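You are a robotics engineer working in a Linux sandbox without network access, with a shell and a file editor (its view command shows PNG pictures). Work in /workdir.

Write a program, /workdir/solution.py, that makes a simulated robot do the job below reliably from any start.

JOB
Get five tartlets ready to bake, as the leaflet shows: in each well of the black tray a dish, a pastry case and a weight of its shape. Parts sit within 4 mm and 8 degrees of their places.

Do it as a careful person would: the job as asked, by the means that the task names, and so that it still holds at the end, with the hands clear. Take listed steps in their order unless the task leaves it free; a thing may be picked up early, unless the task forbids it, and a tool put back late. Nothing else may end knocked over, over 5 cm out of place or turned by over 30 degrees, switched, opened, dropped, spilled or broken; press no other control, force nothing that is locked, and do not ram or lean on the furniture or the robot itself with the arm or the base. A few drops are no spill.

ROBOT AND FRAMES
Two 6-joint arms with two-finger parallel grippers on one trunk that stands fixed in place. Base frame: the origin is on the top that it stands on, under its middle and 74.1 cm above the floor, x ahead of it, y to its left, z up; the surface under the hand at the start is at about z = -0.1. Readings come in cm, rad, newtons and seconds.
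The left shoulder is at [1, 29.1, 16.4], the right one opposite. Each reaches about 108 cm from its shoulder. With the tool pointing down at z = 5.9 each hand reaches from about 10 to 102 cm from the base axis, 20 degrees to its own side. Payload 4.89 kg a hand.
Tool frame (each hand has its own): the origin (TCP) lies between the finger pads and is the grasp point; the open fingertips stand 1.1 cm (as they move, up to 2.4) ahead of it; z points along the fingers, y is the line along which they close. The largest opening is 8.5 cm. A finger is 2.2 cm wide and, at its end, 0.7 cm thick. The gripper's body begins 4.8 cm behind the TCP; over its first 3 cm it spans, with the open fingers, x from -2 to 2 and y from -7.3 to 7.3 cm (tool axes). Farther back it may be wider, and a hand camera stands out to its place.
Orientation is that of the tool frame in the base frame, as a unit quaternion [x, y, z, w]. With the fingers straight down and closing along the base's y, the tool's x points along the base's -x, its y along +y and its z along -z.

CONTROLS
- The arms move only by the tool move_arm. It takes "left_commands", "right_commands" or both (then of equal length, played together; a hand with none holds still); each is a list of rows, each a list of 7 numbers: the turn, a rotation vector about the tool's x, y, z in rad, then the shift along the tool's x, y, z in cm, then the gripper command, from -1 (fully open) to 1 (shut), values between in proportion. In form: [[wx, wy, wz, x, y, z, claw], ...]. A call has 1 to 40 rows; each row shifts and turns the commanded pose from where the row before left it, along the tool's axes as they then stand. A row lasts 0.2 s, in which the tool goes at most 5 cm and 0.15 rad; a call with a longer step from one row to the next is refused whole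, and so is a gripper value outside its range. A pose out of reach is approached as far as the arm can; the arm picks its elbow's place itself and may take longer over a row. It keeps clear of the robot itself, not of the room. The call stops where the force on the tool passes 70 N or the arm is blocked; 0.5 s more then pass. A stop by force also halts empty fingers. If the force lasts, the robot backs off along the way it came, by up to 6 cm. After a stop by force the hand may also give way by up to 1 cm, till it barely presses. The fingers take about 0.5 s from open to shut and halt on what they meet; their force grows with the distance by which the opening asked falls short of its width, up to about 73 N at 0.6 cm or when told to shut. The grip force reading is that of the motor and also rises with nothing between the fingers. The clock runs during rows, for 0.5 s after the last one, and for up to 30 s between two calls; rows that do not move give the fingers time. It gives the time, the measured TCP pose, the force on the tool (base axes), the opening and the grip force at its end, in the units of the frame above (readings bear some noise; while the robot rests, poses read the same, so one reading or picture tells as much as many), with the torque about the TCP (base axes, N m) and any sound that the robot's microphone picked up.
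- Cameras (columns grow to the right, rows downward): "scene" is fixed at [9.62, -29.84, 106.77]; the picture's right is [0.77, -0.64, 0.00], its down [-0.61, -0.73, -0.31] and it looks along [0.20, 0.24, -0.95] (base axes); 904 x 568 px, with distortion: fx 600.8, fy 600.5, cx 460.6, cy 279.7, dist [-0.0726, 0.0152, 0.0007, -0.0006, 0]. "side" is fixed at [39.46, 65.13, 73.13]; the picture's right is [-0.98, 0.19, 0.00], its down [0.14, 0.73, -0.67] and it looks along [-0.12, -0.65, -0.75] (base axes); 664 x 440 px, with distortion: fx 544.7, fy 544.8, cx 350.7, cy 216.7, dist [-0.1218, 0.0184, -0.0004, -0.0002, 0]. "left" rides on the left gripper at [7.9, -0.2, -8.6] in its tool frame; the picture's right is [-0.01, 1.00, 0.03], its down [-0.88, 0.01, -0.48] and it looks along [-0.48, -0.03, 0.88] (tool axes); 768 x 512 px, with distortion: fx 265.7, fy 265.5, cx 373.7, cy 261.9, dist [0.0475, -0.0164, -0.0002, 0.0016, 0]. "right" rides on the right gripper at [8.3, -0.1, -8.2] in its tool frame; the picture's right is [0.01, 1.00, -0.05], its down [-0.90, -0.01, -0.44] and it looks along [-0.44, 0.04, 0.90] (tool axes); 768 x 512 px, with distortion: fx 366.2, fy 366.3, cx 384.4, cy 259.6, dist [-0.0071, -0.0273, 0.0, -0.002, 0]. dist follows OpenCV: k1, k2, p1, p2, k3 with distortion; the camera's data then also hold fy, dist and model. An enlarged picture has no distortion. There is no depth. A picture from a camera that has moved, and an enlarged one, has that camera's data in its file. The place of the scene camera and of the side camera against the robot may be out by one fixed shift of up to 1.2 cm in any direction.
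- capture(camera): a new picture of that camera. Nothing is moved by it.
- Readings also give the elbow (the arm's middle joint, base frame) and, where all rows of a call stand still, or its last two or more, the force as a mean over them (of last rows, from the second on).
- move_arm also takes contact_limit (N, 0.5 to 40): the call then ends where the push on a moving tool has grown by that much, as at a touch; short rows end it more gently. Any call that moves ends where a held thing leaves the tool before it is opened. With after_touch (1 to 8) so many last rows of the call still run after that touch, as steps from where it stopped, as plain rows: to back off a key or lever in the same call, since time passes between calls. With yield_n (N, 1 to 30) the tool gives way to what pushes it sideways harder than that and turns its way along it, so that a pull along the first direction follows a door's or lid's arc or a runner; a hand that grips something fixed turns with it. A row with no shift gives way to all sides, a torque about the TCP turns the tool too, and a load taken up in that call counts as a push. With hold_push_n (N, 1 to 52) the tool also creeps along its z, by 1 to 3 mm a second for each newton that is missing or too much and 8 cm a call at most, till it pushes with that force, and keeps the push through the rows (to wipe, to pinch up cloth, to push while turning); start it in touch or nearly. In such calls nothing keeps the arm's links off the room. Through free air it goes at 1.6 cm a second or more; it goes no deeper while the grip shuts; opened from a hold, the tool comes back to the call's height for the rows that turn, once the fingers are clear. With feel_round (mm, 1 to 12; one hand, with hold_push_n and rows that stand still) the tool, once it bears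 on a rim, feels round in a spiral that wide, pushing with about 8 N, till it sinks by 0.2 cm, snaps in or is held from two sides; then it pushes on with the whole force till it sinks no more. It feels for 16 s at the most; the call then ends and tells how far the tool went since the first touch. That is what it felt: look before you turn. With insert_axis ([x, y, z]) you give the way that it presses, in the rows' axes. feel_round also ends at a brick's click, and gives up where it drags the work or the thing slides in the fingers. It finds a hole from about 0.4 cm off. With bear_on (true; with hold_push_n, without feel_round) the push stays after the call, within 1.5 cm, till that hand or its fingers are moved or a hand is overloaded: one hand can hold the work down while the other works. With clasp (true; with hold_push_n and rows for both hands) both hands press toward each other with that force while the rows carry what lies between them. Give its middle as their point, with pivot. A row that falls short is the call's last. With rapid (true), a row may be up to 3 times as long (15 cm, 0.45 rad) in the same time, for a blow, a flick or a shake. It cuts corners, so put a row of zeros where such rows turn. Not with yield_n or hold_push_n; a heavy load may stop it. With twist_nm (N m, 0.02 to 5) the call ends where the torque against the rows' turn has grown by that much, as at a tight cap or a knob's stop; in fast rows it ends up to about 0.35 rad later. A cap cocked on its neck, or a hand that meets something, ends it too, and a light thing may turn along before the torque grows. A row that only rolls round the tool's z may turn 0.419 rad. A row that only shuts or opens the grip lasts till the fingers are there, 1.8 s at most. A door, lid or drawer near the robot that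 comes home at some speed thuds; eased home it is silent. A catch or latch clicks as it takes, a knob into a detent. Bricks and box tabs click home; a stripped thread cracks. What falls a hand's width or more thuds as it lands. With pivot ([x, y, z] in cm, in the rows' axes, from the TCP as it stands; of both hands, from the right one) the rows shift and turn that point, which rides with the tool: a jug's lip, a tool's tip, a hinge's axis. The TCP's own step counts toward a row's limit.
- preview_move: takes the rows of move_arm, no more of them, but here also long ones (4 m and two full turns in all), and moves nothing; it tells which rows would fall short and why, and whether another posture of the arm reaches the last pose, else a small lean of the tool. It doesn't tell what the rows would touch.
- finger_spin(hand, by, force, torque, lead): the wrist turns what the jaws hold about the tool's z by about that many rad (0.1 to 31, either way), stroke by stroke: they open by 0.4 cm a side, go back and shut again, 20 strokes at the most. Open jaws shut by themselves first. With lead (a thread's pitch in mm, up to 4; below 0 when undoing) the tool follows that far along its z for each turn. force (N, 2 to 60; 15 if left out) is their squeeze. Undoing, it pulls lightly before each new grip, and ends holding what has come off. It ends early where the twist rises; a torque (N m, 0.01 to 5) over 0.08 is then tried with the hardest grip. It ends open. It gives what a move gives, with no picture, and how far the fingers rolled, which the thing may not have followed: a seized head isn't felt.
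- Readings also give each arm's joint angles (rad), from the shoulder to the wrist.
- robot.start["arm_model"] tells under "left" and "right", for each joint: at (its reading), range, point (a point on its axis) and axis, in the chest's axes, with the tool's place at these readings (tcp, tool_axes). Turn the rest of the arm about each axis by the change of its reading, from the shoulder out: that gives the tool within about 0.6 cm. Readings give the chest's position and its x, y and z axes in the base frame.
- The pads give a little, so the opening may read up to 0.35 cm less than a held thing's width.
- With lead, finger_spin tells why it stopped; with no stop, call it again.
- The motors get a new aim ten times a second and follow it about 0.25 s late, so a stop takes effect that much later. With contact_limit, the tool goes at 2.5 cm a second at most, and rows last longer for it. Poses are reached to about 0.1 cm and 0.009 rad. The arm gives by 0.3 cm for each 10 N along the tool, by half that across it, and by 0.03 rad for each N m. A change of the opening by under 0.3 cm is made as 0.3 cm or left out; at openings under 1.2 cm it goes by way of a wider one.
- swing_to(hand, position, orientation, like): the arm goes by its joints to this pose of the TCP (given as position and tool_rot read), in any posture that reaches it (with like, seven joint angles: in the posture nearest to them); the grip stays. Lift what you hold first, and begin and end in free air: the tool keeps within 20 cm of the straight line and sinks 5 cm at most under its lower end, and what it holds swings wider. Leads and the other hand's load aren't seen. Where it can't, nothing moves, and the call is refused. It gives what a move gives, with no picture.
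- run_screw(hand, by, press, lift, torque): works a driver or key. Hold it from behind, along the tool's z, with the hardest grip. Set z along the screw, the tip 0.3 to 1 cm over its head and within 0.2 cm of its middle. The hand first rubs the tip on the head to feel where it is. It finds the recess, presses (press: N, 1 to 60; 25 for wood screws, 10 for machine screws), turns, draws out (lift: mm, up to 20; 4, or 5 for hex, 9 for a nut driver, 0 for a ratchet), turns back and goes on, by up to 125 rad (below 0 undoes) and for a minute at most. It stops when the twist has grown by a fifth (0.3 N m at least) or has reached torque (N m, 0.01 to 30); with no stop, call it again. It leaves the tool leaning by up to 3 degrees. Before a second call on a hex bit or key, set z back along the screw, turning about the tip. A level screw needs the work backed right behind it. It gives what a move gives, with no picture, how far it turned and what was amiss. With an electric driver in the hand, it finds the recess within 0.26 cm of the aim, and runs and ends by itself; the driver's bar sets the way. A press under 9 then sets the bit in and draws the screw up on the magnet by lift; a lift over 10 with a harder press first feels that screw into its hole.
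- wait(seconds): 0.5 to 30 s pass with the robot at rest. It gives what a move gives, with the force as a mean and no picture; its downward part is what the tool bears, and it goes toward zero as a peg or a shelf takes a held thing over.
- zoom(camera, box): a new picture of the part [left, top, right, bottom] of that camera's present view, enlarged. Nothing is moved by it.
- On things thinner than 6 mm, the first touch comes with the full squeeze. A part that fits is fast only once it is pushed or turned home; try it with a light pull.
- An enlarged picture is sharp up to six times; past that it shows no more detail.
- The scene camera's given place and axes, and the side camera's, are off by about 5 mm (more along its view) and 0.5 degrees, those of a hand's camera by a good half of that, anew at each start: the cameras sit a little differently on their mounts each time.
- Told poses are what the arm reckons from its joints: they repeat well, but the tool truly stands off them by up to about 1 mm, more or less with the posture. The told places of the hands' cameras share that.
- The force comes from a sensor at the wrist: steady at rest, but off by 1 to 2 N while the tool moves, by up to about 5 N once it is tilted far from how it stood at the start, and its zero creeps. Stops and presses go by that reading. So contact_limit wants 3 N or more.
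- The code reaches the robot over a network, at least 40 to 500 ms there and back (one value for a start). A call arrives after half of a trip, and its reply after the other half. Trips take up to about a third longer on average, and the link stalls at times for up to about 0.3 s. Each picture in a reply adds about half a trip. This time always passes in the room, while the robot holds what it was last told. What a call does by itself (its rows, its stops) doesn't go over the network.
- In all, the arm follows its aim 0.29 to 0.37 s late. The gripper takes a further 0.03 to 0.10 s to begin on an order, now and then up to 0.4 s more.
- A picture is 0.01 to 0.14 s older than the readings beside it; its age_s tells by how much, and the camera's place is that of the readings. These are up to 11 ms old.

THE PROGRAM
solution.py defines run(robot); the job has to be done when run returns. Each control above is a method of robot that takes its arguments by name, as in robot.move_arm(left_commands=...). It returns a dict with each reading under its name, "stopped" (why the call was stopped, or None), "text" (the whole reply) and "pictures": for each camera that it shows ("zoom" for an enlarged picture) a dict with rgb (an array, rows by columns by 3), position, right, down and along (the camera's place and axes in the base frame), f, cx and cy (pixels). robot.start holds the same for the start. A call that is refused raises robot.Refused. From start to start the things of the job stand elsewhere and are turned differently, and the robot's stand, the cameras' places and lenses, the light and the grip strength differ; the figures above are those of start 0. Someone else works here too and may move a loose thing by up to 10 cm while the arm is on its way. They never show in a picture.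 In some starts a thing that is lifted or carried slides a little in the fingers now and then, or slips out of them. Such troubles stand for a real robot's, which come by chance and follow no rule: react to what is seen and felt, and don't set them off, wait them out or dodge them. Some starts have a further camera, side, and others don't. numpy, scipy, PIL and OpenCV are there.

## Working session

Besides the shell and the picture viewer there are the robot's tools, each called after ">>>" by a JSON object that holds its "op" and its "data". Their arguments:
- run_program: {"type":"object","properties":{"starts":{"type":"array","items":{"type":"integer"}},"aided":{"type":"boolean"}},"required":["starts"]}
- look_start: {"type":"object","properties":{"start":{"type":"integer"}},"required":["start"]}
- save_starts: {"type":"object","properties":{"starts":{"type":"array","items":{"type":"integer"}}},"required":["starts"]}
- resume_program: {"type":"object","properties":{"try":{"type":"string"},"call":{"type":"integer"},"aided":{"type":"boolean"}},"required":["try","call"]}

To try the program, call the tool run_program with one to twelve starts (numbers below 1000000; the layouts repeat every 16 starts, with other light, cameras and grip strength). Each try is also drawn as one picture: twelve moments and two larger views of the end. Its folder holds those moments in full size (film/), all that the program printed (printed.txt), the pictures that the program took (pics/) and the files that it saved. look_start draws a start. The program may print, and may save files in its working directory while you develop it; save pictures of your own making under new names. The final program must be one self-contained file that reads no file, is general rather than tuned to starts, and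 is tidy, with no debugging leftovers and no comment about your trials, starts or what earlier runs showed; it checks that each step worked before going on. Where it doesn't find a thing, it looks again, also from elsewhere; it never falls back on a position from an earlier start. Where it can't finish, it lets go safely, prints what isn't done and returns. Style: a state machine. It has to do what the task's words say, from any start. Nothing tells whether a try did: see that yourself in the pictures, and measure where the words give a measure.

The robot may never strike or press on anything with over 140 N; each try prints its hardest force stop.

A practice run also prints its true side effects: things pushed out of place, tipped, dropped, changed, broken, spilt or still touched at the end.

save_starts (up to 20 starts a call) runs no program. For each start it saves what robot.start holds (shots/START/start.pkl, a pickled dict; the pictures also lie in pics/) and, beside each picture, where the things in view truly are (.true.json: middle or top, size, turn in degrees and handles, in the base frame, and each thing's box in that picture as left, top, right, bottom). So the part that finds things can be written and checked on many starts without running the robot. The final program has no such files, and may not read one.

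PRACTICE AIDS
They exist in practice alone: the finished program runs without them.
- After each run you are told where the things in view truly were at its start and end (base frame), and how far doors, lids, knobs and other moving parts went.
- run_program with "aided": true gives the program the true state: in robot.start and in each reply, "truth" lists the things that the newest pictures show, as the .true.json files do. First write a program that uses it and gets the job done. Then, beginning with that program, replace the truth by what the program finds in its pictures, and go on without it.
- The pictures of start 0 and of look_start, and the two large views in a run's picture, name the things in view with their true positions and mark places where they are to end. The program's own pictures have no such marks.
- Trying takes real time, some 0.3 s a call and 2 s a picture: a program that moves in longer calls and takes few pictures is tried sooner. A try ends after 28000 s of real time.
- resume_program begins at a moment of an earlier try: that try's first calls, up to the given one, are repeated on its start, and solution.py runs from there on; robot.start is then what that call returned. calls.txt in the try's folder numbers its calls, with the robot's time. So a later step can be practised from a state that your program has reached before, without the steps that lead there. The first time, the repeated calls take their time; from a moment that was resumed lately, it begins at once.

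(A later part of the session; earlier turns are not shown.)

>>> {"op": "run_program", "data": {"starts": [87,88,89,90,91,92], "aided": true}}

```text
start 87: the program ran to its end; ended at 684 s after 470 calls; force stops 0; side effects: none; picture: runs/021_start87/film.png
truly, at the start (base frame, cm): tartlet tray middle [27.4, 1.1, -0.4], turned -90.0 degrees; round tartlet dish middle [37.5, 28.9, 1.0], turned 105.0 degrees; round pastry case middle [19.3, 43.1, 1.2], turned -69.0 degrees; round pastry weight middle [41.2, 11.3, 1.9], turned -56.0 degrees; round tartlet dish middle [21.8, -38.9, 1.0], turned -179.0 degrees; round pastry case middle [32.4, -26.7, 1.2], turned 92.0 degrees; round pastry weight middle [43.8, -1.0, 1.9], turned 117.0 degrees; round tartlet dish middle [20.1, 22.6, 0.6], turned -22.0 degrees; round pastry case middle [14.2, -22.3, 0.2], turned -91.0 degrees; round pastry weight middle [44.2, -14.2, 1.9], turned 123.0 degrees; square tartlet dish middle [31.6, 41.4, 1.0], turned -100.0 degrees; square pastry case middle [34.3, -38.7, 1.2], turned -129.0 degrees; square pastry weight middle [39.7, 4.7, 1.9], turned -98.0 degrees; square tartlet dish middle [26.0, 31.6, 1.0], turned 4.0 degrees; square pastry case middle [21.7, -13.8, 0.8], turned 125.0 degrees; square pastry weight middle [41.3, -9.7, 1.9], turned -95.0 degrees
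truly, at the end (base frame, cm): tartlet tray middle [27.4, 1.1, -0.4], turned -90.0 degrees; round tartlet dish middle [31.5, 9.8, 0.4], turned 103.0 degrees; round pastry case middle [31.5, 9.9, 1.0], turned -68.0 degrees; round pastry weight middle [31.5, 9.9, 2.1], turned -56.0 degrees; round tartlet dish middle [31.7, -7.8, 0.4], turned -119.0 degrees; round pastry case middle [31.7, -7.7, 1.0], turned 93.0 degrees; round pastry weight middle [31.5, 1.2, 2.1], turned 116.0 degrees; round tartlet dish middle [31.6, 1.2, 0.4], turned -21.0 degrees; round pastry case middle [31.6, 1.1, 1.0], turned -91.0 degrees; round pastry weight middle [31.7, -7.7, 2.1], turned 119.0 degrees; square tartlet dish middle [23.2, 5.5, 0.4], turned -90.0 degrees; square pastry case middle [23.2, -3.4, 1.0], turned -92.0 degrees; square pastry weight middle [23.1, 5.6, 2.1], turned -90.0 degrees; square tartlet dish middle [23.3, -3.3, 0.4], turned 0.0 degrees; square pastry case middle [23.1, 5.5, 1.0], turned 91.0 degrees; square pastry weight middle [23.2, -3.3, 2.1], turned -90.0 degrees
Setback: the square dish needs another grasp.
Setback: the round dish has to be found again: it slipped out of the fingers.
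Setback: the round case needs another grasp.
Setback: the square case has to be found again: it slipped out of the fingers.
Setback: no case is known that can be reached.
Setback: the round weight has to be found again: it slipped out of the fingers.
Setback: the round weight has to be found again: it slipped out of the fingers.
All five tartlets are ready to bake.

start 88: the program ran to its end; ended at 750 s after 294 calls; force stops 0; side effects: none; picture: runs/021_start88/film.png
truly, at the start (base frame, cm): tartlet tray middle [27.8, 8.0, 0.4], turned -96.0 degrees; round tartlet dish middle [20.9, -15.9, 1.8], turned 45.0 degrees; round pastry case middle [29.4, -37.7, 2.0], turned 61.0 degrees; round pastry weight middle [42.6, 21.6, 2.7], turned -59.0 degrees; round tartlet dish middle [22.2, 38.8, 1.8], turned -157.0 degrees; round pastry case middle [10.7, -20.3, 1.0], turned -62.0 degrees; round pastry weight middle [42.7, 7.9, 2.7], turned 15.0 degrees; round tartlet dish middle [17.5, 25.0, 0.8], turned -53.0 degrees; round pastry case middle [30.4, 27.1, 2.0], turned 135.0 degrees; round pastry weight middle [40.6, 2.7, 2.7], turned 163.0 degrees; square tartlet dish middle [30.3, -22.6, 1.8], turned 70.0 degrees; square pastry case middle [36.8, 43.4, 2.0], turned -45.0 degrees; square pastry weight middle [41.8, 14.9, 2.7], turned 127.0 degrees; square tartlet dish middle [17.2, 49.0, 0.8], turned -139.0 degrees; square pastry case middle [19.0, -28.4, 2.0], turned -117.0 degrees; square pastry weight middle [42.0, -6.3, 2.7], turned 137.0 degrees
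truly, at the end (base frame, cm): tartlet tray middle [27.8, 8.0, 0.4], turned -96.0 degrees; round tartlet dish middle [31.8, 7.5, 1.2], turned 5.0 degrees; round pastry case middle [29.4, -37.7, 2.0], turned 61.0 degrees; round pastry weight middle [42.6, 21.6, 2.7], turned -59.0 degrees; round tartlet dish middle [31.0, -1.1, 1.2], turned -163.0 degrees; round pastry case middle [10.7, -20.3, 1.0], turned -62.0 degrees; round pastry weight middle [42.7, 7.9, 2.7], turned 15.0 degrees; round tartlet dish middle [17.5, 25.0, 0.8], turned -53.0 degrees; round pastry case middle [30.4, 27.1, 2.0], turned 135.0 degrees; round pastry weight middle [40.6, 2.7, 2.7], turned 163.0 degrees; square tartlet dish middle [24.2, 12.8, 1.2], turned 81.0 degrees; square pastry case middle [36.8, 43.4, 2.0], turned -45.0 degrees; square pastry weight middle [41.8, 14.9, 2.7], turned 127.0 degrees; square tartlet dish middle [17.2, 49.0, 0.8], turned -139.0 degrees; square pastry case middle [19.0, -28.4, 2.0], turned -117.0 degrees; square pastry weight middle [42.0, -6.3, 2.7], turned 137.0 degrees
Setback: the round dish needs another grasp.
Setback: the square dish needs another grasp.
Setback: the square dish has to be found again: it doesn't sit right.
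Setback: the round dish has to be found again: it doesn't sit right.
Setback: the round dish has to be found again: it doesn't sit right.
Setback: the round dish has to be found again: it was set down.
Setback: the round dish has to be found again: it doesn't sit right.
Setback: no dish is known that can be reached.
Setback: no dish is known that can be reached.
Setback: no dish is known that can be reached.
Setback: no dish is known that can be reached.
Not done: a round well lacks its dish, case, weight; a round well lacks its dish, case, weight; a round well lacks its dish, case, weight; a square well lacks its dish, case, weight; a square well lacks its dish, case, weight.

start 89: the program ran to its end; ended at 755 s after 330 calls; force stops 0; side effects: none; picture: runs/021_start89/film.png
truly, at the start (base frame, cm): tartlet tray middle [26.4, 1.6, 0.3], turned -103.0 degrees; round tartlet dish middle [40.5, 26.7, 1.8], turned 114.0 degrees; round pastry case middle [24.8, -20.1, 2.0], turned -157.0 degrees; round pastry weight middle [41.2, 13.0, 2.7], turned -62.0 degrees; round tartlet dish middle [22.1, -35.3, 1.8], turned -12.0 degrees; round pastry case middle [30.6, -35.5, 2.0], turned -2.0 degrees; round pastry weight middle [40.1, -6.8, 2.7], turned -171.0 degrees; round tartlet dish middle [19.4, 18.4, 0.8], turned -126.0 degrees; round pastry case middle [10.9, -16.2, 1.0], turned -163.0 degrees; round pastry weight middle [37.4, -13.1, 2.7], turned -78.0 degrees; square tartlet dish middle [37.5, 36.6, 1.8], turned -34.0 degrees; square pastry case middle [27.7, 42.2, 2.0], turned 119.0 degrees; square pastry weight middle [40.7, 7.2, 2.7], turned 117.0 degrees; square tartlet dish middle [17.1, 29.3, 0.8], turned 113.0 degrees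; square pastry case middle [11.0, -25.2, 1.0], turned 155.0 degrees; square pastry weight middle [41.6, 1.1, 2.7], turned -40.0 degrees
truly, at the end (base frame, cm): tartlet tray middle [26.4, 1.6, 0.3], turned -103.0 degrees; round tartlet dish middle [30.4, 0.6, 1.2], turned 141.0 degrees; round pastry case middle [24.8, -20.1, 2.0], turned -157.0 degrees; round pastry weight middle [41.2, 13.0, 2.7], turned -62.0 degrees; round tartlet dish middle [28.6, -7.8, 1.2], turned 4.0 degrees; round pastry case middle [30.6, -35.5, 2.0], turned -2.0 degrees; round pastry weight middle [40.1, -6.8, 2.7], turned -171.0 degrees; round tartlet dish middle [38.4, 38.8, 1.8], turned -106.0 degrees; round pastry case middle [10.9, -16.2, 1.0], turned -163.0 degrees; round pastry weight middle [37.4, -13.1, 2.7], turned -78.0 degrees; square tartlet dish middle [23.3, 6.9, 1.2], turned -102.0 degrees; square pastry case middle [27.7, 42.2, 2.0], turned 119.0 degrees; square pastry weight middle [40.7, 7.2, 2.7], turned 117.0 degrees; square tartlet dish middle [21.3, -1.7, 1.2], turned 167.0 degrees; square pastry case middle [11.0, -25.2, 1.0], turned 155.0 degrees; square pastry weight middle [41.6, 1.1, 2.7], turned -40.0 degrees
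Setback: the square dish needs another grasp.
Setback: the round dish has to be found again: it slipped out of the fingers.
Setback: no dish is known that can be reached.
Setback: no dish is known that can be reached.
Setback: no dish is known that can be reached.
Setback: the round dish didn't go in.
Setback: the round dish didn't go in.
Setback: the round dish has to be found again: it was set down.
Setback: no dish is known that can be reached.
Setback: a part seems to have left its place.
Not done: a round well lacks its dish, case, weight; a round well lacks its case, weight; a round well lacks its case, weight; a square well lacks its case, weight; a square well lacks its case, weight.

start 90: the program ran to its end; ended at 1024 s after 578 calls; force stops 0; side effects: none; picture: runs/021_start90/film.png
truly, at the start (base frame, cm): tartlet tray middle [22.0, 0.4, 0.5], turned -92.0 degrees; round tartlet dish middle [30.3, 28.1, 2.0], turned 43.0 degrees; round pastry case middle [31.2, -20.6, 2.2], turned 106.0 degrees; round pastry weight middle [39.8, 15.1, 1.9], turned 22.0 degrees; round tartlet dish middle [25.7, 41.6, 2.0], turned -113.0 degrees; round pastry case middle [10.7, -19.6, 1.2], turned 57.0 degrees; round pastry weight middle [39.7, -6.9, 2.9], turned -8.0 degrees; round tartlet dish middle [15.6, 19.9, 1.0], turned 61.0 degrees; round pastry case middle [19.1, -17.5, 2.2], turned -156.0 degrees; round pastry weight middle [37.9, -12.1, 2.9], turned -154.0 degrees; square tartlet dish middle [34.3, 41.7, 2.0], turned 0.0 degrees; square pastry case middle [33.8, -29.6, 2.2], turned -47.0 degrees; square pastry weight middle [35.1, 6.6, 2.9], turned -47.0 degrees; square tartlet dish middle [15.7, 29.8, 1.6], turned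 -20.0 degrees; square pastry case middle [18.1, -38.0, 2.2], turned 103.0 degrees; square pastry weight middle [38.2, -1.5, 2.9], turned 143.0 degrees
truly, at the end (base frame, cm): tartlet tray middle [22.0, 0.4, 0.5], turned -92.0 degrees; round tartlet dish middle [25.9, -8.5, 1.4], turned 42.0 degrees; round pastry case middle [26.0, -8.4, 2.0], turned 105.0 degrees; round pastry weight middle [26.5, 9.2, 3.0], turned 21.0 degrees; round tartlet dish middle [26.2, 0.2, 1.4], turned -117.0 degrees; round pastry case middle [26.5, 9.2, 2.0], turned 69.0 degrees; round pastry weight middle [26.3, 0.4, 3.0], turned -9.0 degrees; round tartlet dish middle [26.5, 9.2, 1.4], turned 60.0 degrees; round pastry case middle [26.2, 0.3, 2.0], turned -165.0 degrees; round pastry weight middle [26.0, -8.3, 3.0], turned -154.0 degrees; square tartlet dish middle [17.9, 5.0, 1.4], turned -2.0 degrees; square pastry case middle [18.0, 5.0, 2.0], turned -2.0 degrees; square pastry weight middle [17.8, -4.0, 3.0], turned -92.0 degrees; square tartlet dish middle [17.8, -3.7, 1.4], turned -2.0 degrees; square pastry case middle [17.7, -3.9, 2.0], turned 178.0 degrees; square pastry weight middle [18.0, 5.2, 3.0], turned -91.0 degrees
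Setback: the round dish has to be found again: it slipped out of the fingers.
Setback: the square case has to be found again: it slipped out of the fingers.
Setback: the round case needs another grasp.
Setback: the square weight has to be found again: it slipped out of the fingers.
Setback: the square weight has to be found again: it was set down.
Setback: the square weight stands otherwise than thought.
Setback: the square weight stands otherwise than thought.
Setback: the square weight wasn't picked up: the fingers didn't get round it.
Setback: the square weight has to be found again: it was set down.
Setback: the square weight has to be found again: it slipped out of the fingers.
All five tartlets are ready to bake.

start 91: the program ran to its end; ended at 723 s after 478 calls; force stops 0; side effects: none; picture: runs/021_start91/film.png
truly, at the start (base frame, cm): tartlet tray middle [25.1, 5.8, -0.1], turned -104.0 degrees; round tartlet dish middle [31.4, 42.1, 1.4], turned 96.0 degrees; round pastry case middle [37.0, 27.1, 1.6], turned -24.0 degrees; round pastry weight middle [39.1, 16.2, 1.7], turned -128.0 degrees; round tartlet dish middle [28.6, 47.2, 1.4], turned 110.0 degrees; round pastry case middle [32.6, -32.4, 1.6], turned 31.0 degrees; round pastry weight middle [43.7, 12.3, 2.3], turned 84.0 degrees; round tartlet dish middle [33.2, -14.4, 1.4], turned -3.0 degrees; round pastry case middle [13.3, -25.8, 0.6], turned -85.0 degrees; round pastry weight middle [41.0, -7.9, 2.3], turned -125.0 degrees; square tartlet dish middle [25.2, -35.6, 1.4], turned -43.0 degrees; square pastry case middle [39.8, 41.3, 1.6], turned 168.0 degrees; square pastry weight middle [41.7, 5.3, 2.3], turned -53.0 degrees; square tartlet dish middle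 [19.4, 37.0, 0.4], turned 44.0 degrees; square pastry case middle [13.8, -14.6, 0.6], turned -67.0 degrees; square pastry weight middle [41.3, -0.8, 2.3], turned -145.0 degrees
truly, at the end (base frame, cm): tartlet tray middle [25.1, 5.8, -0.1], turned -104.0 degrees; round tartlet dish middle [29.1, 4.8, 0.8], turned 81.0 degrees; round pastry case middle [31.3, 13.5, 1.4], turned -22.0 degrees; round pastry weight middle [31.2, 13.6, 2.4], turned -127.0 degrees; round tartlet dish middle [31.2, 13.6, 0.8], turned 111.0 degrees; round pastry case middle [27.0, -3.6, 1.4], turned 47.0 degrees; round pastry weight middle [29.0, 4.9, 2.4], turned 86.0 degrees; round tartlet dish middle [26.9, -3.7, 0.8], turned -23.0 degrees; round pastry case middle [29.1, 4.8, 1.4], turned -85.0 degrees; round pastry weight middle [26.9, -3.6, 2.4], turned -113.0 degrees; square tartlet dish middle [20.0, 2.7, 0.8], turned -14.0 degrees; square pastry case middle [22.1, 11.1, 1.4], turned 166.0 degrees; square pastry weight middle [22.0, 11.2, 2.4], turned -14.0 degrees; square tartlet dish middle [22.0, 11.2, 0.8], turned 76.0 degrees; square pastry case middle [20.0, 2.6, 1.4], turned -104.0 degrees; square pastry weight middle [19.8, 2.7, 2.4], turned -104.0 degrees
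Setback: the square dish needs another grasp.
Setback: the round dish has to be found again: it slipped out of the fingers.
Setback: the square case has to be found again: it slipped out of the fingers.
Setback: the square weight has to be found again: it slipped out of the fingers.
Setback: the round weight has to be found again: it slipped out of the fingers.
All five tartlets are ready to bake.

start 92: the program ran to its end; ended at 315 s after 288 calls; force stops 0; side effects: none; picture: runs/021_start92/film.png
truly, at the start (base frame, cm): tartlet tray middle [27.5, 8.1, -0.1], turned -96.0 degrees; round tartlet dish middle [40.7, 31.0, 1.0], turned 20.0 degrees; round pastry case middle [37.2, -13.8, 1.2], turned 170.0 degrees; round pastry weight middle [45.8, 20.2, 2.2], turned 79.0 degrees; round tartlet dish middle [26.1, 52.2, 0.8], turned 164.0 degrees; round pastry case middle [13.0, -29.7, 0.5], turned -1.0 degrees; round pastry weight middle [41.2, 5.1, 2.2], turned -165.0 degrees; round tartlet dish middle [27.9, 23.3, 1.4], turned -46.0 degrees; round pastry case middle [25.8, -10.5, 1.5], turned -32.0 degrees; round pastry weight middle [44.9, -5.9, 1.7], turned 83.0 degrees; square tartlet dish middle [31.4, -33.0, 1.3], turned 128.0 degrees; square pastry case middle [38.0, 47.8, 1.5], turned 108.0 degrees; square pastry weight middle [38.2, 20.4, 1.7], turned -106.0 degrees; square tartlet dish middle [21.0, 37.2, 1.0], turned -176.0 degrees; square pastry case middle [15.4, -8.7, 0.5], turned 67.0 degrees; square pastry weight middle [38.4, -2.0, 2.2], turned 149.0 degrees
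truly, at the end (base frame, cm): tartlet tray middle [27.5, 8.1, -0.1], turned -96.0 degrees; round tartlet dish middle [40.7, 31.0, 1.0], turned 20.0 degrees; round pastry case middle [37.2, -13.8, 1.2], turned 170.0 degrees; round pastry weight middle [45.8, 20.2, 2.2], turned 79.0 degrees; round tartlet dish middle [26.1, 52.2, 0.8], turned 164.0 degrees; round pastry case middle [13.0, -29.7, 0.5], turned -1.0 degrees; round pastry weight middle [41.2, 5.1, 2.2], turned -165.0 degrees; round tartlet dish middle [27.9, 23.3, 1.4], turned -46.0 degrees; round pastry case middle [25.8, -10.5, 1.5], turned -32.0 degrees; round pastry weight middle [44.9, -5.9, 1.7], turned 83.0 degrees; square tartlet dish middle [31.4, -33.0, 1.3], turned 128.0 degrees; square pastry case middle [38.0, 47.8, 1.5], turned 108.0 degrees; square pastry weight middle [38.2, 20.4, 1.7], turned -106.0 degrees; square tartlet dish middle [21.0, 37.2, 1.0], turned -176.0 degrees; square pastry case middle [15.4, -8.7, 0.5], turned 67.0 degrees; square pastry weight middle [38.4, -2.0, 2.2], turned 149.0 degrees
Setback: some things are nowhere to be seen.
Setback: some things are nowhere to be seen.
Setback: some things are nowhere to be seen.
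Setback: some things are nowhere to be seen.
Setback: some things are nowhere to be seen.
Not done: a round well lacks its dish, case, weight; a round well lacks its dish, case, weight; a round well lacks its dish, case, weight; a square well lacks its dish, case, weight; a square well lacks its dish, case, weight.
```

```bash
cd /workdir && ls && wc -l src/*.py && cat mk.sh && ls runs | tail -20
```

```text
dev
mk.sh
pics
runs
shots
solution.py
src
src_v1
src_v2
start0
  241 src/a_things.py
  174 src/b_vision.py
  184 src/c_find.py
  223 src/d_arm.py
  300 src/e_plan.py
  343 src/f_job.py
 1465 total
#!/bin/bash
# mk.sh [final | extra dev files]
cd /workdir
if [ "$1" = final ]; then cat src/[a-f]_*.py > solution.py; else cat src/[a-f]_*.py dev/rec.py dev/trace.py "$@" > solution.py; fi
python3 -m py_compile solution.py && rm -rf __pycache__
014_start82
014_start83
014_start84
015_start61
016_start61
017_start61
018_start62
019_start55
019_start61
019_start62
020_start61
020_start62
020_start85
020_start86
021_start87
021_start88
021_start89
021_start90
021_start91
021_start92
```

```bash
cd /workdir && cat src/a_things.py src/b_vision.py
```

```text
"""Gets five tartlets ready to bake: a dish, a pastry case and a weight in each well of the tray.

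The hand cameras find every thing by fitting its outline to the edges in their pictures. A planner
picks the arm and the grasp, and a state machine (class Job) does the leaflet's steps in their order
and checks each one. Lengths are in cm, angles in rad, and poses are 4 x 4 matrices in the base frame.
"""
import itertools
from dataclasses import dataclass, field, replace
from enum import Enum, auto
from functools import cached_property, lru_cache

import cv2
import numpy as np
from scipy.ndimage import gaussian_filter1d, maximum_filter
from scipy.optimize import least_squares
from scipy.spatial.transform import Rotation

# ---------------------------------------------------------------------------------------------
# Poses
# ---------------------------------------------------------------------------------------------

X, Y, Z = np.eye(3)


def pose_of(position=(0, 0, 0), turn=(0, 0, 0)):
    """The pose (or stack of poses) with this position and rotation vector."""
    position, turn = np.broadcast_arrays(np.asarray(position, float), np.asarray(turn, float))
    pose = np.tile(np.eye(4), position.shape[:-1] + (1, 1))
    pose[..., :3, :3] = Rotation.from_rotvec(turn.reshape(-1, 3).copy()).as_matrix().reshape(turn.shape + (3,))
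    pose[..., :3, 3] = position
    return pose


def tool_pose(position, yaw, lean=0.0):
    """A tool that points down; a positive lean, about its closing axis, raises its camera."""
    return pose_of(position, np.multiply.outer(yaw, Z)) @ pose_of(turn=np.multiply.outer(np.pi + lean, Y))


def shifted(pose, shift):
    return pose_of(shift) @ pose


def transform(pose, points):
    return points @ np.swapaxes(pose[..., :3, :3], -1, -2) + pose[..., None, :3, 3]


def between(a, b):
    """Pose b as seen from pose a."""
    return np.linalg.inv(a) @ b


def turn_of(pose):
    return Rotation.from_matrix(pose[..., :3, :3]).as_rotvec()


def yaw_of(pose):
    return np.arctan2(pose[..., 1, 0] - pose[..., 0, 1], pose[..., 0, 0] + pose[..., 1, 1])


def tilt_of(pose):
    return np.arccos(np.clip(np.abs(pose[..., 2, 2]), 0, 1))


def stands(pose):
    """Whether a part is more or less upright."""
    return pose[2, 2] > 0.8


def levelled(pose):
    return pose_of(pose[:3, 3], yaw_of(pose) * Z)


def wrap(angle, period=2 * np.pi):
    return (angle + period / 2) % period - period / 2


def norm(vectors):
    return np.linalg.norm(vectors, axis=-1)


def dot(a, b):
    return np.einsum("...i,...i", a, b)


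def apart(a, b):
    """The distance between two poses, seen from above."""
    return norm(a[..., :2, 3] - b[..., :2, 3])


def segment_distance(points, a, b):
    along = np.sum((points - a) * (b - a), -1) / np.sum((b - a) ** 2, -1)
    return norm(points - a - np.clip(along, 0, 1)[..., None] * (b - a))


def outline_distance(xy, half, radius):
    """Signed distance to a rectangle with round corners (a circle, if radius equals half)."""
    q = np.abs(xy) - half + np.asarray(radius)[..., None]
    return norm(np.maximum(q, 0)) + np.minimum(q.max(-1), 0) - radius


# ---------------------------------------------------------------------------------------------
# The things of the job. Each has its origin in the middle of its top.
# ---------------------------------------------------------------------------------------------

EDGE = np.dtype([("point", float, 3), ("normal", float, 3), ("facing", float, 3), ("centre", float, 3),
                 ("half", float, 3), ("radius", float), ("bright", float), ("trust", float), ("slopes", float, 2)])
ALL_ROUND, FAR_SIDE = (-np.inf, np.inf), (0.0, np.inf)


def outline(centre, half, radius, count, bright, trust=1.0, slopes=ALL_ROUND):
    """Points along a level outline. bright is +1 if it is lighter inside, -1 if darker, 0 if either.

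    A point counts while the line of sight, going down, runs outward over it within the range of slopes.
    """
    radius = min(radius, np.min(half))
    angle = np.linspace(0, 2 * np.pi, 361) + 1e-6
    normal = np.c_[np.cos(angle), np.sin(angle)]
    point = np.sign(normal) * (np.asarray(half) - radius) + radius * normal
    arc = np.r_[0, np.cumsum(norm(np.diff(point, axis=0)))]
    at = (np.arange(count) + 0.5) * arc[-1] / count
    edges = np.zeros(count, EDGE)
    for axis in (0, 1):
        edges["point"][:, axis] = np.interp(at, arc, point[:, axis])
        edges["normal"][:, axis] = np.interp(at, arc, normal[:, axis])
    edges["point"] += centre
    edges["centre"], edges["half"], edges["radius"] = centre, np.r_[half * np.ones(2), np.inf], radius
    edges["facing"], edges["bright"], edges["trust"], edges["slopes"] = Z, bright, trust, slopes
    return edges


def strokes(points, tangents, eye, trust):
    """Points on edges that run any way in space, each as a piece of a wide circle that faces the eye."""
    normals = np.cross(tangents, eye - points)
    edges = np.zeros(len(points), EDGE)
    edges["point"], edges["normal"] = points, normals / norm(normals)[:, None]
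    edges["facing"], edges["trust"], edges["slopes"] = np.cross(edges["normal"], tangents), trust, ALL_ROUND
    edges["centre"], edges["half"], edges["radius"] = points - 50 * edges["normal"], 50, 50
    return edges[norm(normals) > 0.35 * norm(eye - points)]


NO_BALLS = np.zeros((0, 4))


@dataclass(eq=False)
class Model:
    layer: str
    shape: str
    height: float
    edges: np.ndarray
    solids: list                  # as (half width, corner radius, bottom, top, taper); the widest first
    grip_width: float = 0.0
    blockers: np.ndarray = field(default_factory=NO_BALLS.copy)    # balls that can hide its own edges
    wall: float = 99.0

    @property
    def name(self):
        return f"{self.shape} {self.layer}"

    @property
    def half(self):
        return self.solids[0][0]

    @cached_property
    def rings(self):
        """The top and bottom outline of each solid."""
        return [(outline((0, 0, top), half, corner, int(24 * half), 0),
                 outline((0, 0, bottom), half - taper, corner - taper, int(24 * half), 0))
                for half, corner, bottom, top, taper in self.solids]

    @cached_property
    def hull(self):
        """The points of these outlines, as balls of no size."""
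        return np.concatenate([ring["point"] for pair in self.rings for ring in pair]) @ np.eye(3, 4)

    def distance(self, points):
        """About how far these points, given in its own frame, are from it."""
        gaps = []
        for half, corner, bottom, top, taper in self.solids:
            beside = outline_distance(points[..., :2], half, corner)
            beside += taper * np.clip((top - points[..., 2]) / (top - bottom), 0, 1)
            gaps.append(np.max([beside, -beside - self.wall, points[..., 2] - top, bottom - points[..., 2]], 0))
        return np.min(gaps, 0)

    def seen_from(self, eye):
        """The model with the edges that show from any place, which is given in its own frame."""
        found = []
        for top, bottom in self.rings:
            sides = top["point"] - bottom["point"]
            tangents = np.cross(Z, top["normal"])
            front = dot(np.cross(tangents, sides), eye - top["point"]) > 0
            for ring, up in ((top, 1), (bottom, -1)):
                end_shows = up * (eye - ring["point"][0])[2] > 0
                shows = front | end_shows
                found.append(strokes(ring["point"][shows], tangents[shows], eye, 1 - 0.5 * (front & end_shows)[shows]))
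            for i in np.flatnonzero(front != np.roll(front, 1)):
                points = np.linspace(bottom["point"][i], top["point"][i], int(norm(sides[i]) / 0.2) + 2)[1:-1]
                found.append(strokes(points, sides[i] / norm(sides[i]), eye, 1))
        edges = np.concatenate(found)
        on_the_way = edges["point"] + np.arange(0.2, 4, 0.3)[:, None, None] * eye / norm(eye)
        return replace(self, edges=edges[self.distance(on_the_way).min(0) > -0.04], blockers=NO_BALLS)


def cup_model(layer, shape, width, height):
    """A tapered cup: its rim from outside, the near rim from inside, and its foot where that shows."""
    half, taper = width / 2, 0.6
    corner = half if shape == "round" else 1.1
    edges = np.r_[outline((0, 0, -0.14), half - 0.02, corner - 0.02, 64, +1),
                  outline((0, 0, -0.04), half - 0.24, corner - 0.1, 64, -1, 0.8, (-np.inf, 0.1)),
                  outline((0, 0, -height), half - taper, corner - taper, 56, 0, 0.8, (-np.inf, -0.38))]
    return Model(layer, shape, height, edges, [(half, corner, -height, 0, taper)], width, wall=0.25)


def weight_model(shape, width):
    half, height, plate, knob = width / 2, 3.8, -2.92, 0.75
    corner = half if shape == "round" else 0.85
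    edges = np.r_[outline((0, 0, plate), half - 0.05, corner - 0.05, 64, +1),
                  outline((0, 0, 0), knob - 0.09, knob - 0.09, 24, +1, trust=0.7)]
    blockers = np.array([[0, 0, z, 0.85] for z in (-0.5, -1.0, -1.5)] + [[0, 0, -2.4, 0.55]])
    solids = [(half, corner, -height, plate, 0.25), (0.4, 0.4, plate, -1.3, 0.0), (knob, knob, -1.3, 0, 0.0)]
    return Model("weight", shape, height, edges, solids, 2 * knob, blockers)


def tray_model(filled=()):
    """The tray; what stands in the filled wells hides their edges, and some of its own."""
    mouths = [outline((x, y, 0), *WELL_MOUTH[shape], 24, -1, trust=0.6, slopes=FAR_SIDE)
              for well, (shape, x, y) in enumerate(WELLS) if well not in filled]
    edges = np.concatenate([outline((0, 0, 0), TRAY_HALF, 1.3, 110, -1, slopes=FAR_SIDE), *mouths])
    blockers = np.reshape([(*WELLS[well][1:], 0.8, 3.1) for well in filled], (-1, 4))
    return Model("tray", "black", 1.1, edges, [(TRAY_HALF, 1.3, -1.1, 0, 0)], blockers=blockers)


LAYERS = ("dish", "case", "weight")
MODELS = {(model.layer, model.shape): model for model in (
    cup_model("dish", "round", 5.9, 2.0), cup_model("dish", "square", 5.5, 2.0),
    cup_model("case", "round", 5.4, 2.4), cup_model("case", "square", 5.0, 2.4),
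    weight_model("round", 3.9), weight_model("square", 3.5))}
SEAT_HEIGHT = {"dish": 1.33, "case": 2.08, "weight": 3.86}      # of a seated part's top over the tray's
WELLS = (("round", -8.8, 4.2), ("round", 0.0, 4.2), ("round", 8.8, 4.2),
         ("square", -4.4, -4.2), ("square", 4.4, -4.2))
WELL_MOUTH = {"round": (2.76, 2.76), "square": (2.57, 0.9)}     # half width and corner radius
TRAY_HALF = np.array([13.0, 8.0])


# ---------------------------------------------------------------------------------------------
# Fitting outlines to pictures
# ---------------------------------------------------------------------------------------------

EDGE_NOISE = 0.05


def camera_pose(picture):
    axes = np.array([picture["right"], picture["down"], picture["along"]], float).T
    return pose_of(picture["position"], Rotation.from_matrix(axes).as_rotvec())


def spread(across, up, tilt, yaw):
    """How far a pose may be off: along its own axes, then about them."""
    return np.array([across, across, up, tilt, tilt, yaw], float)


class View:
    """An enlarged picture (which has no distortion) and the pose of its camera."""

    def __init__(self, picture, pose, blockers=NO_BALLS, cast=0.05):
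        self.image = cv2.GaussianBlur(np.log(np.asarray(picture["rgb"], np.float32) + 25), (0, 0), 0.7)
        self.focal, self.centre = picture["f"], np.array([picture["cx"], picture["cy"]]) - 0.5
        self.pose, self.blockers, self.cast = pose, blockers, cast

    @property
    def eye(self):
        return self.pose[:3, 3]

    def project(self, points):
        local = (points - self.eye) @ self.pose[:3, :3]
        return local[..., :2] / np.maximum(local[..., 2:], 1e-3) * self.focal + self.centre

    def covers(self, points):
        pixels = self.project(points)
        return np.all((pixels > 2) & (pixels < np.array(self.image.shape[1::-1]) - 3), -1)

    def shows(self, points, blockers=NO_BALLS):
        """Which points lie in the picture and behind none of the blocking balls."""
        balls = np.r_[self.blockers, blockers]
        crossed = segment_distance(balls[:, :3], self.eye, points[:, None]) < balls[:, 3]
        outside = norm(points[:, None] - balls[:, :3]) > balls[:, 3] + 0.3
        return self.covers(points) & ~np.any(crossed & outside, 1)

    def colours(self, points):
        """The logarithm of the colour at these points in space."""
        pixels = self.project(points).reshape(len(points), -1, 2).astype(np.float32)
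        return cv2.remap(self.image, pixels, None, cv2.INTER_LINEAR,
                         borderMode=cv2.BORDER_REPLICATE).reshape(points.shape)

    def slide(self, point, height):
        """The point at this height that looks the same as the given one."""
        return self.eye + (point - self.eye) * (height - self.eye[2]) / (point[2] - self.eye[2])


@dataclass(eq=False)
class Sighting:
    """A model as fitted to one view. score is the share of its visible outline that edges confirm."""
    model: Model
    view: View
    pose: np.ndarray
    score: float = 0.0
    visible: float = 0.0
    edges: np.ndarray = None
    rays: np.ndarray = None
    weights: np.ndarray = None


def misfit(edges, pose, scale, eye, rays):
    """How far outside its outline each ray passes."""
    start, rays = (eye - pose[:3, 3]) @ pose[:3, :3] / scale - edges["centre"], rays @ pose[:3, :3] / scale
    depth = dot(start, edges["facing"]) / np.minimum(dot(rays, edges["facing"]), -1e-3)
    return outline_distance(start - rays * depth[:, None], edges["half"], edges["radius"])


def find_edges(view, points, normals, tangents, bright, reach):
    """The four strongest edges that cross each normal within reach: their offsets and strengths."""
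    step = max(0.02, 0.5 * np.median(norm(points - view.eye)) / view.focal)
    offsets = np.arange(-reach - 4 * step, reach + 4 * step, step)
    lanes = np.array([-2, -1, 0, 1, 2])[:, None] * 1.5 * step
    colours = np.exp(view.colours(points[:, None, None] + offsets[:, None, None] * normals[:, None, None]
                                  + lanes * tangents[:, None, None]))
    across = gaussian_filter1d(colours.mean(2), 1.2, axis=1, order=1)
    along = gaussian_filter1d(colours[:, :, 3] - colours[:, :, 1], 1.2, axis=1) / 3
    contrast, faint = norm(across) + 1e-4, 0.015 * colours.mean((2, 3))
    agrees = -across.sum(-1) / (np.sqrt(3) * contrast) * bright[:, None]
    strength = contrast / (contrast + faint) * contrast ** 2 / (contrast ** 2 + 2 * norm(along) ** 2)
    strength *= np.clip(1 + 0.7 * agrees, 0.3, 1)
    before, here, after = contrast[:, :-2], contrast[:, 1:-1], contrast[:, 2:]
    strength = strength[:, 1:-1] * ((here > before) & (here >= after))
    exact = offsets[1:-1] + step * np.clip(0.5 * (after - before) / (2 * here - before - after + 1e-9), -1, 1)
    best = np.argsort(-strength, 1)[:, :4]
    return np.take_along_axis(exact, best, 1), np.take_along_axis(strength, best, 1)


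def best_change(slopes, offsets, strengths, trust, done, limits, guesses):
    """The change of pose that the edges support best, and each point's edge and support after it.

    Each guess starts from a few edges drawn at random, and then settles on the edges near it.
    """
    count = len(slopes)
    rng = np.random.default_rng(0)
    rows = np.arange(count)
    outer = (slopes[:, :, None] * slopes[:, None]).reshape(count, -1)

    def solve(weights, targets, noise):
        pull = (noise / limits) ** 2
        matrix = (weights @ outer).reshape(-1, 6, 6) + np.diag(pull)
        return np.linalg.solve(matrix, (-(weights * targets) @ slopes - pull * done)[..., None])[..., 0]

    def support(changes, noise):
        near = strengths * np.exp(-0.5 * ((offsets + (changes @ slopes.T)[..., None]) / noise) ** 2)
        return offsets[rows, near.argmax(-1)], near.max(-1)

    drawn = (strengths ** 2 * rng.random((guesses,) + strengths.shape)).argmax(-1)
    chosen = rng.random((guesses, count)) < rng.uniform(3, 9, (guesses, 1)) * trust / trust.sum()
    chosen[0] = False
    changes = solve(chosen * 1.0, offsets[rows, drawn], 2 * EDGE_NOISE)
    changes[0] = 0
    for noise in EDGE_NOISE * np.array([2, 1.5, 1.5, 1, 1]):
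        targets, weights = support(changes, noise)
        changes = solve(weights * trust, targets, 2 * noise)
    targets, weights = support(changes, 1.3 * EDGE_NOISE)
    merit = weights @ trust / trust.sum() - 0.01 * np.sum(((done + changes) / limits) ** 2, 1)
    best = merit.argmax()
    return changes[best], targets[best], weights[best]


def match(view, model, pose, limits, reach, scale=1.0, guesses=150):
    """Fits the model to the edges that lie within reach of its outline at the given pose."""
    done = np.zeros(6)
    for reach, guesses in ((reach, guesses), (min(reach, 0.4), guesses // 3), (0.2, 1)):
        placed = pose @ np.diag(np.r_[scale * np.ones(3), 1])
        shown = model if stands(pose) or not model.solids else model.seen_from(between(pose, view.pose)[:3, 3])
        edges = shown.edges
        points, normals = transform(placed, edges["point"]), edges["normal"] @ pose[:3, :3].T
        slope = dot(normals, points - view.eye) / np.maximum((view.eye - points) @ pose[:3, 2], 1e-3)
        clear = (slope > edges["slopes"][:, 0]) & (slope < edges["slopes"][:, 1])
        seen = clear & view.shows(points, np.c_[transform(placed, shown.blockers[:, :3]), shown.blockers[:, 3]])
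        if seen.sum() < 16:
            return Sighting(model, view, pose)
        edges, points, normals = edges[seen], points[seen], normals[seen]
        offsets, strengths = find_edges(view, points, normals, np.cross(edges["facing"] @ pose[:3, :3].T, normals),
                                        edges["bright"], reach)
        probes = pose @ pose_of(1e-3 * np.eye(7, 3), 1e-3 * np.eye(7, 3, -3))
        misfits = np.array([misfit(edges, probe, scale, view.eye, points - view.eye) for probe in probes])
        change, targets, weights = best_change((misfits[:6] - misfits[6]).T / 1e-3, offsets, strengths,
                                               edges["trust"], done, limits, guesses)
        done += change
        pose = pose @ pose_of(change[:3], change[3:])
    weights = weights * edges["trust"]
    return Sighting(model, view, pose, weights.sum() / edges["trust"].sum(), seen.sum() / clear.sum(),
                    edges, points + targets[:, None] * normals - view.eye, weights)


def fuse(sightings, pose, limits, scale, scale_limit):
    """The pose and size that suit several sightings of one thing. Each camera may be a little off."""
    def unpack(x):
        return pose @ pose_of(x[:3] * limits[:3], x[3:6] * limits[3:]), scale + x[6] * scale_limit

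    def residuals(x):
        misfits = misfit(edges, *unpack(x), eyes + x[7:].reshape(-1, 3)[owner] * doubts, rays)
        return np.r_[x, np.arcsinh(misfits / EDGE_NOISE) * weights]

    owner = np.repeat(range(len(sightings)), [len(sighting.edges) for sighting in sightings])
    edges = np.concatenate([sighting.edges for sighting in sightings])
    rays = np.concatenate([sighting.rays for sighting in sightings])
    weights = np.concatenate([np.sqrt(sighting.weights) / 2 for sighting in sightings])
    eyes = np.array([sighting.view.eye for sighting in sightings])[owner]
    doubts = 1.2e-4 * norm(eyes - pose[:3, 3])[:, None] ** 2
    start = np.zeros(7 + 3 * len(sightings))
    return unpack(least_squares(residuals, start, method="lm", ftol=1e-4, max_nfev=20 * len(start)).x)
```

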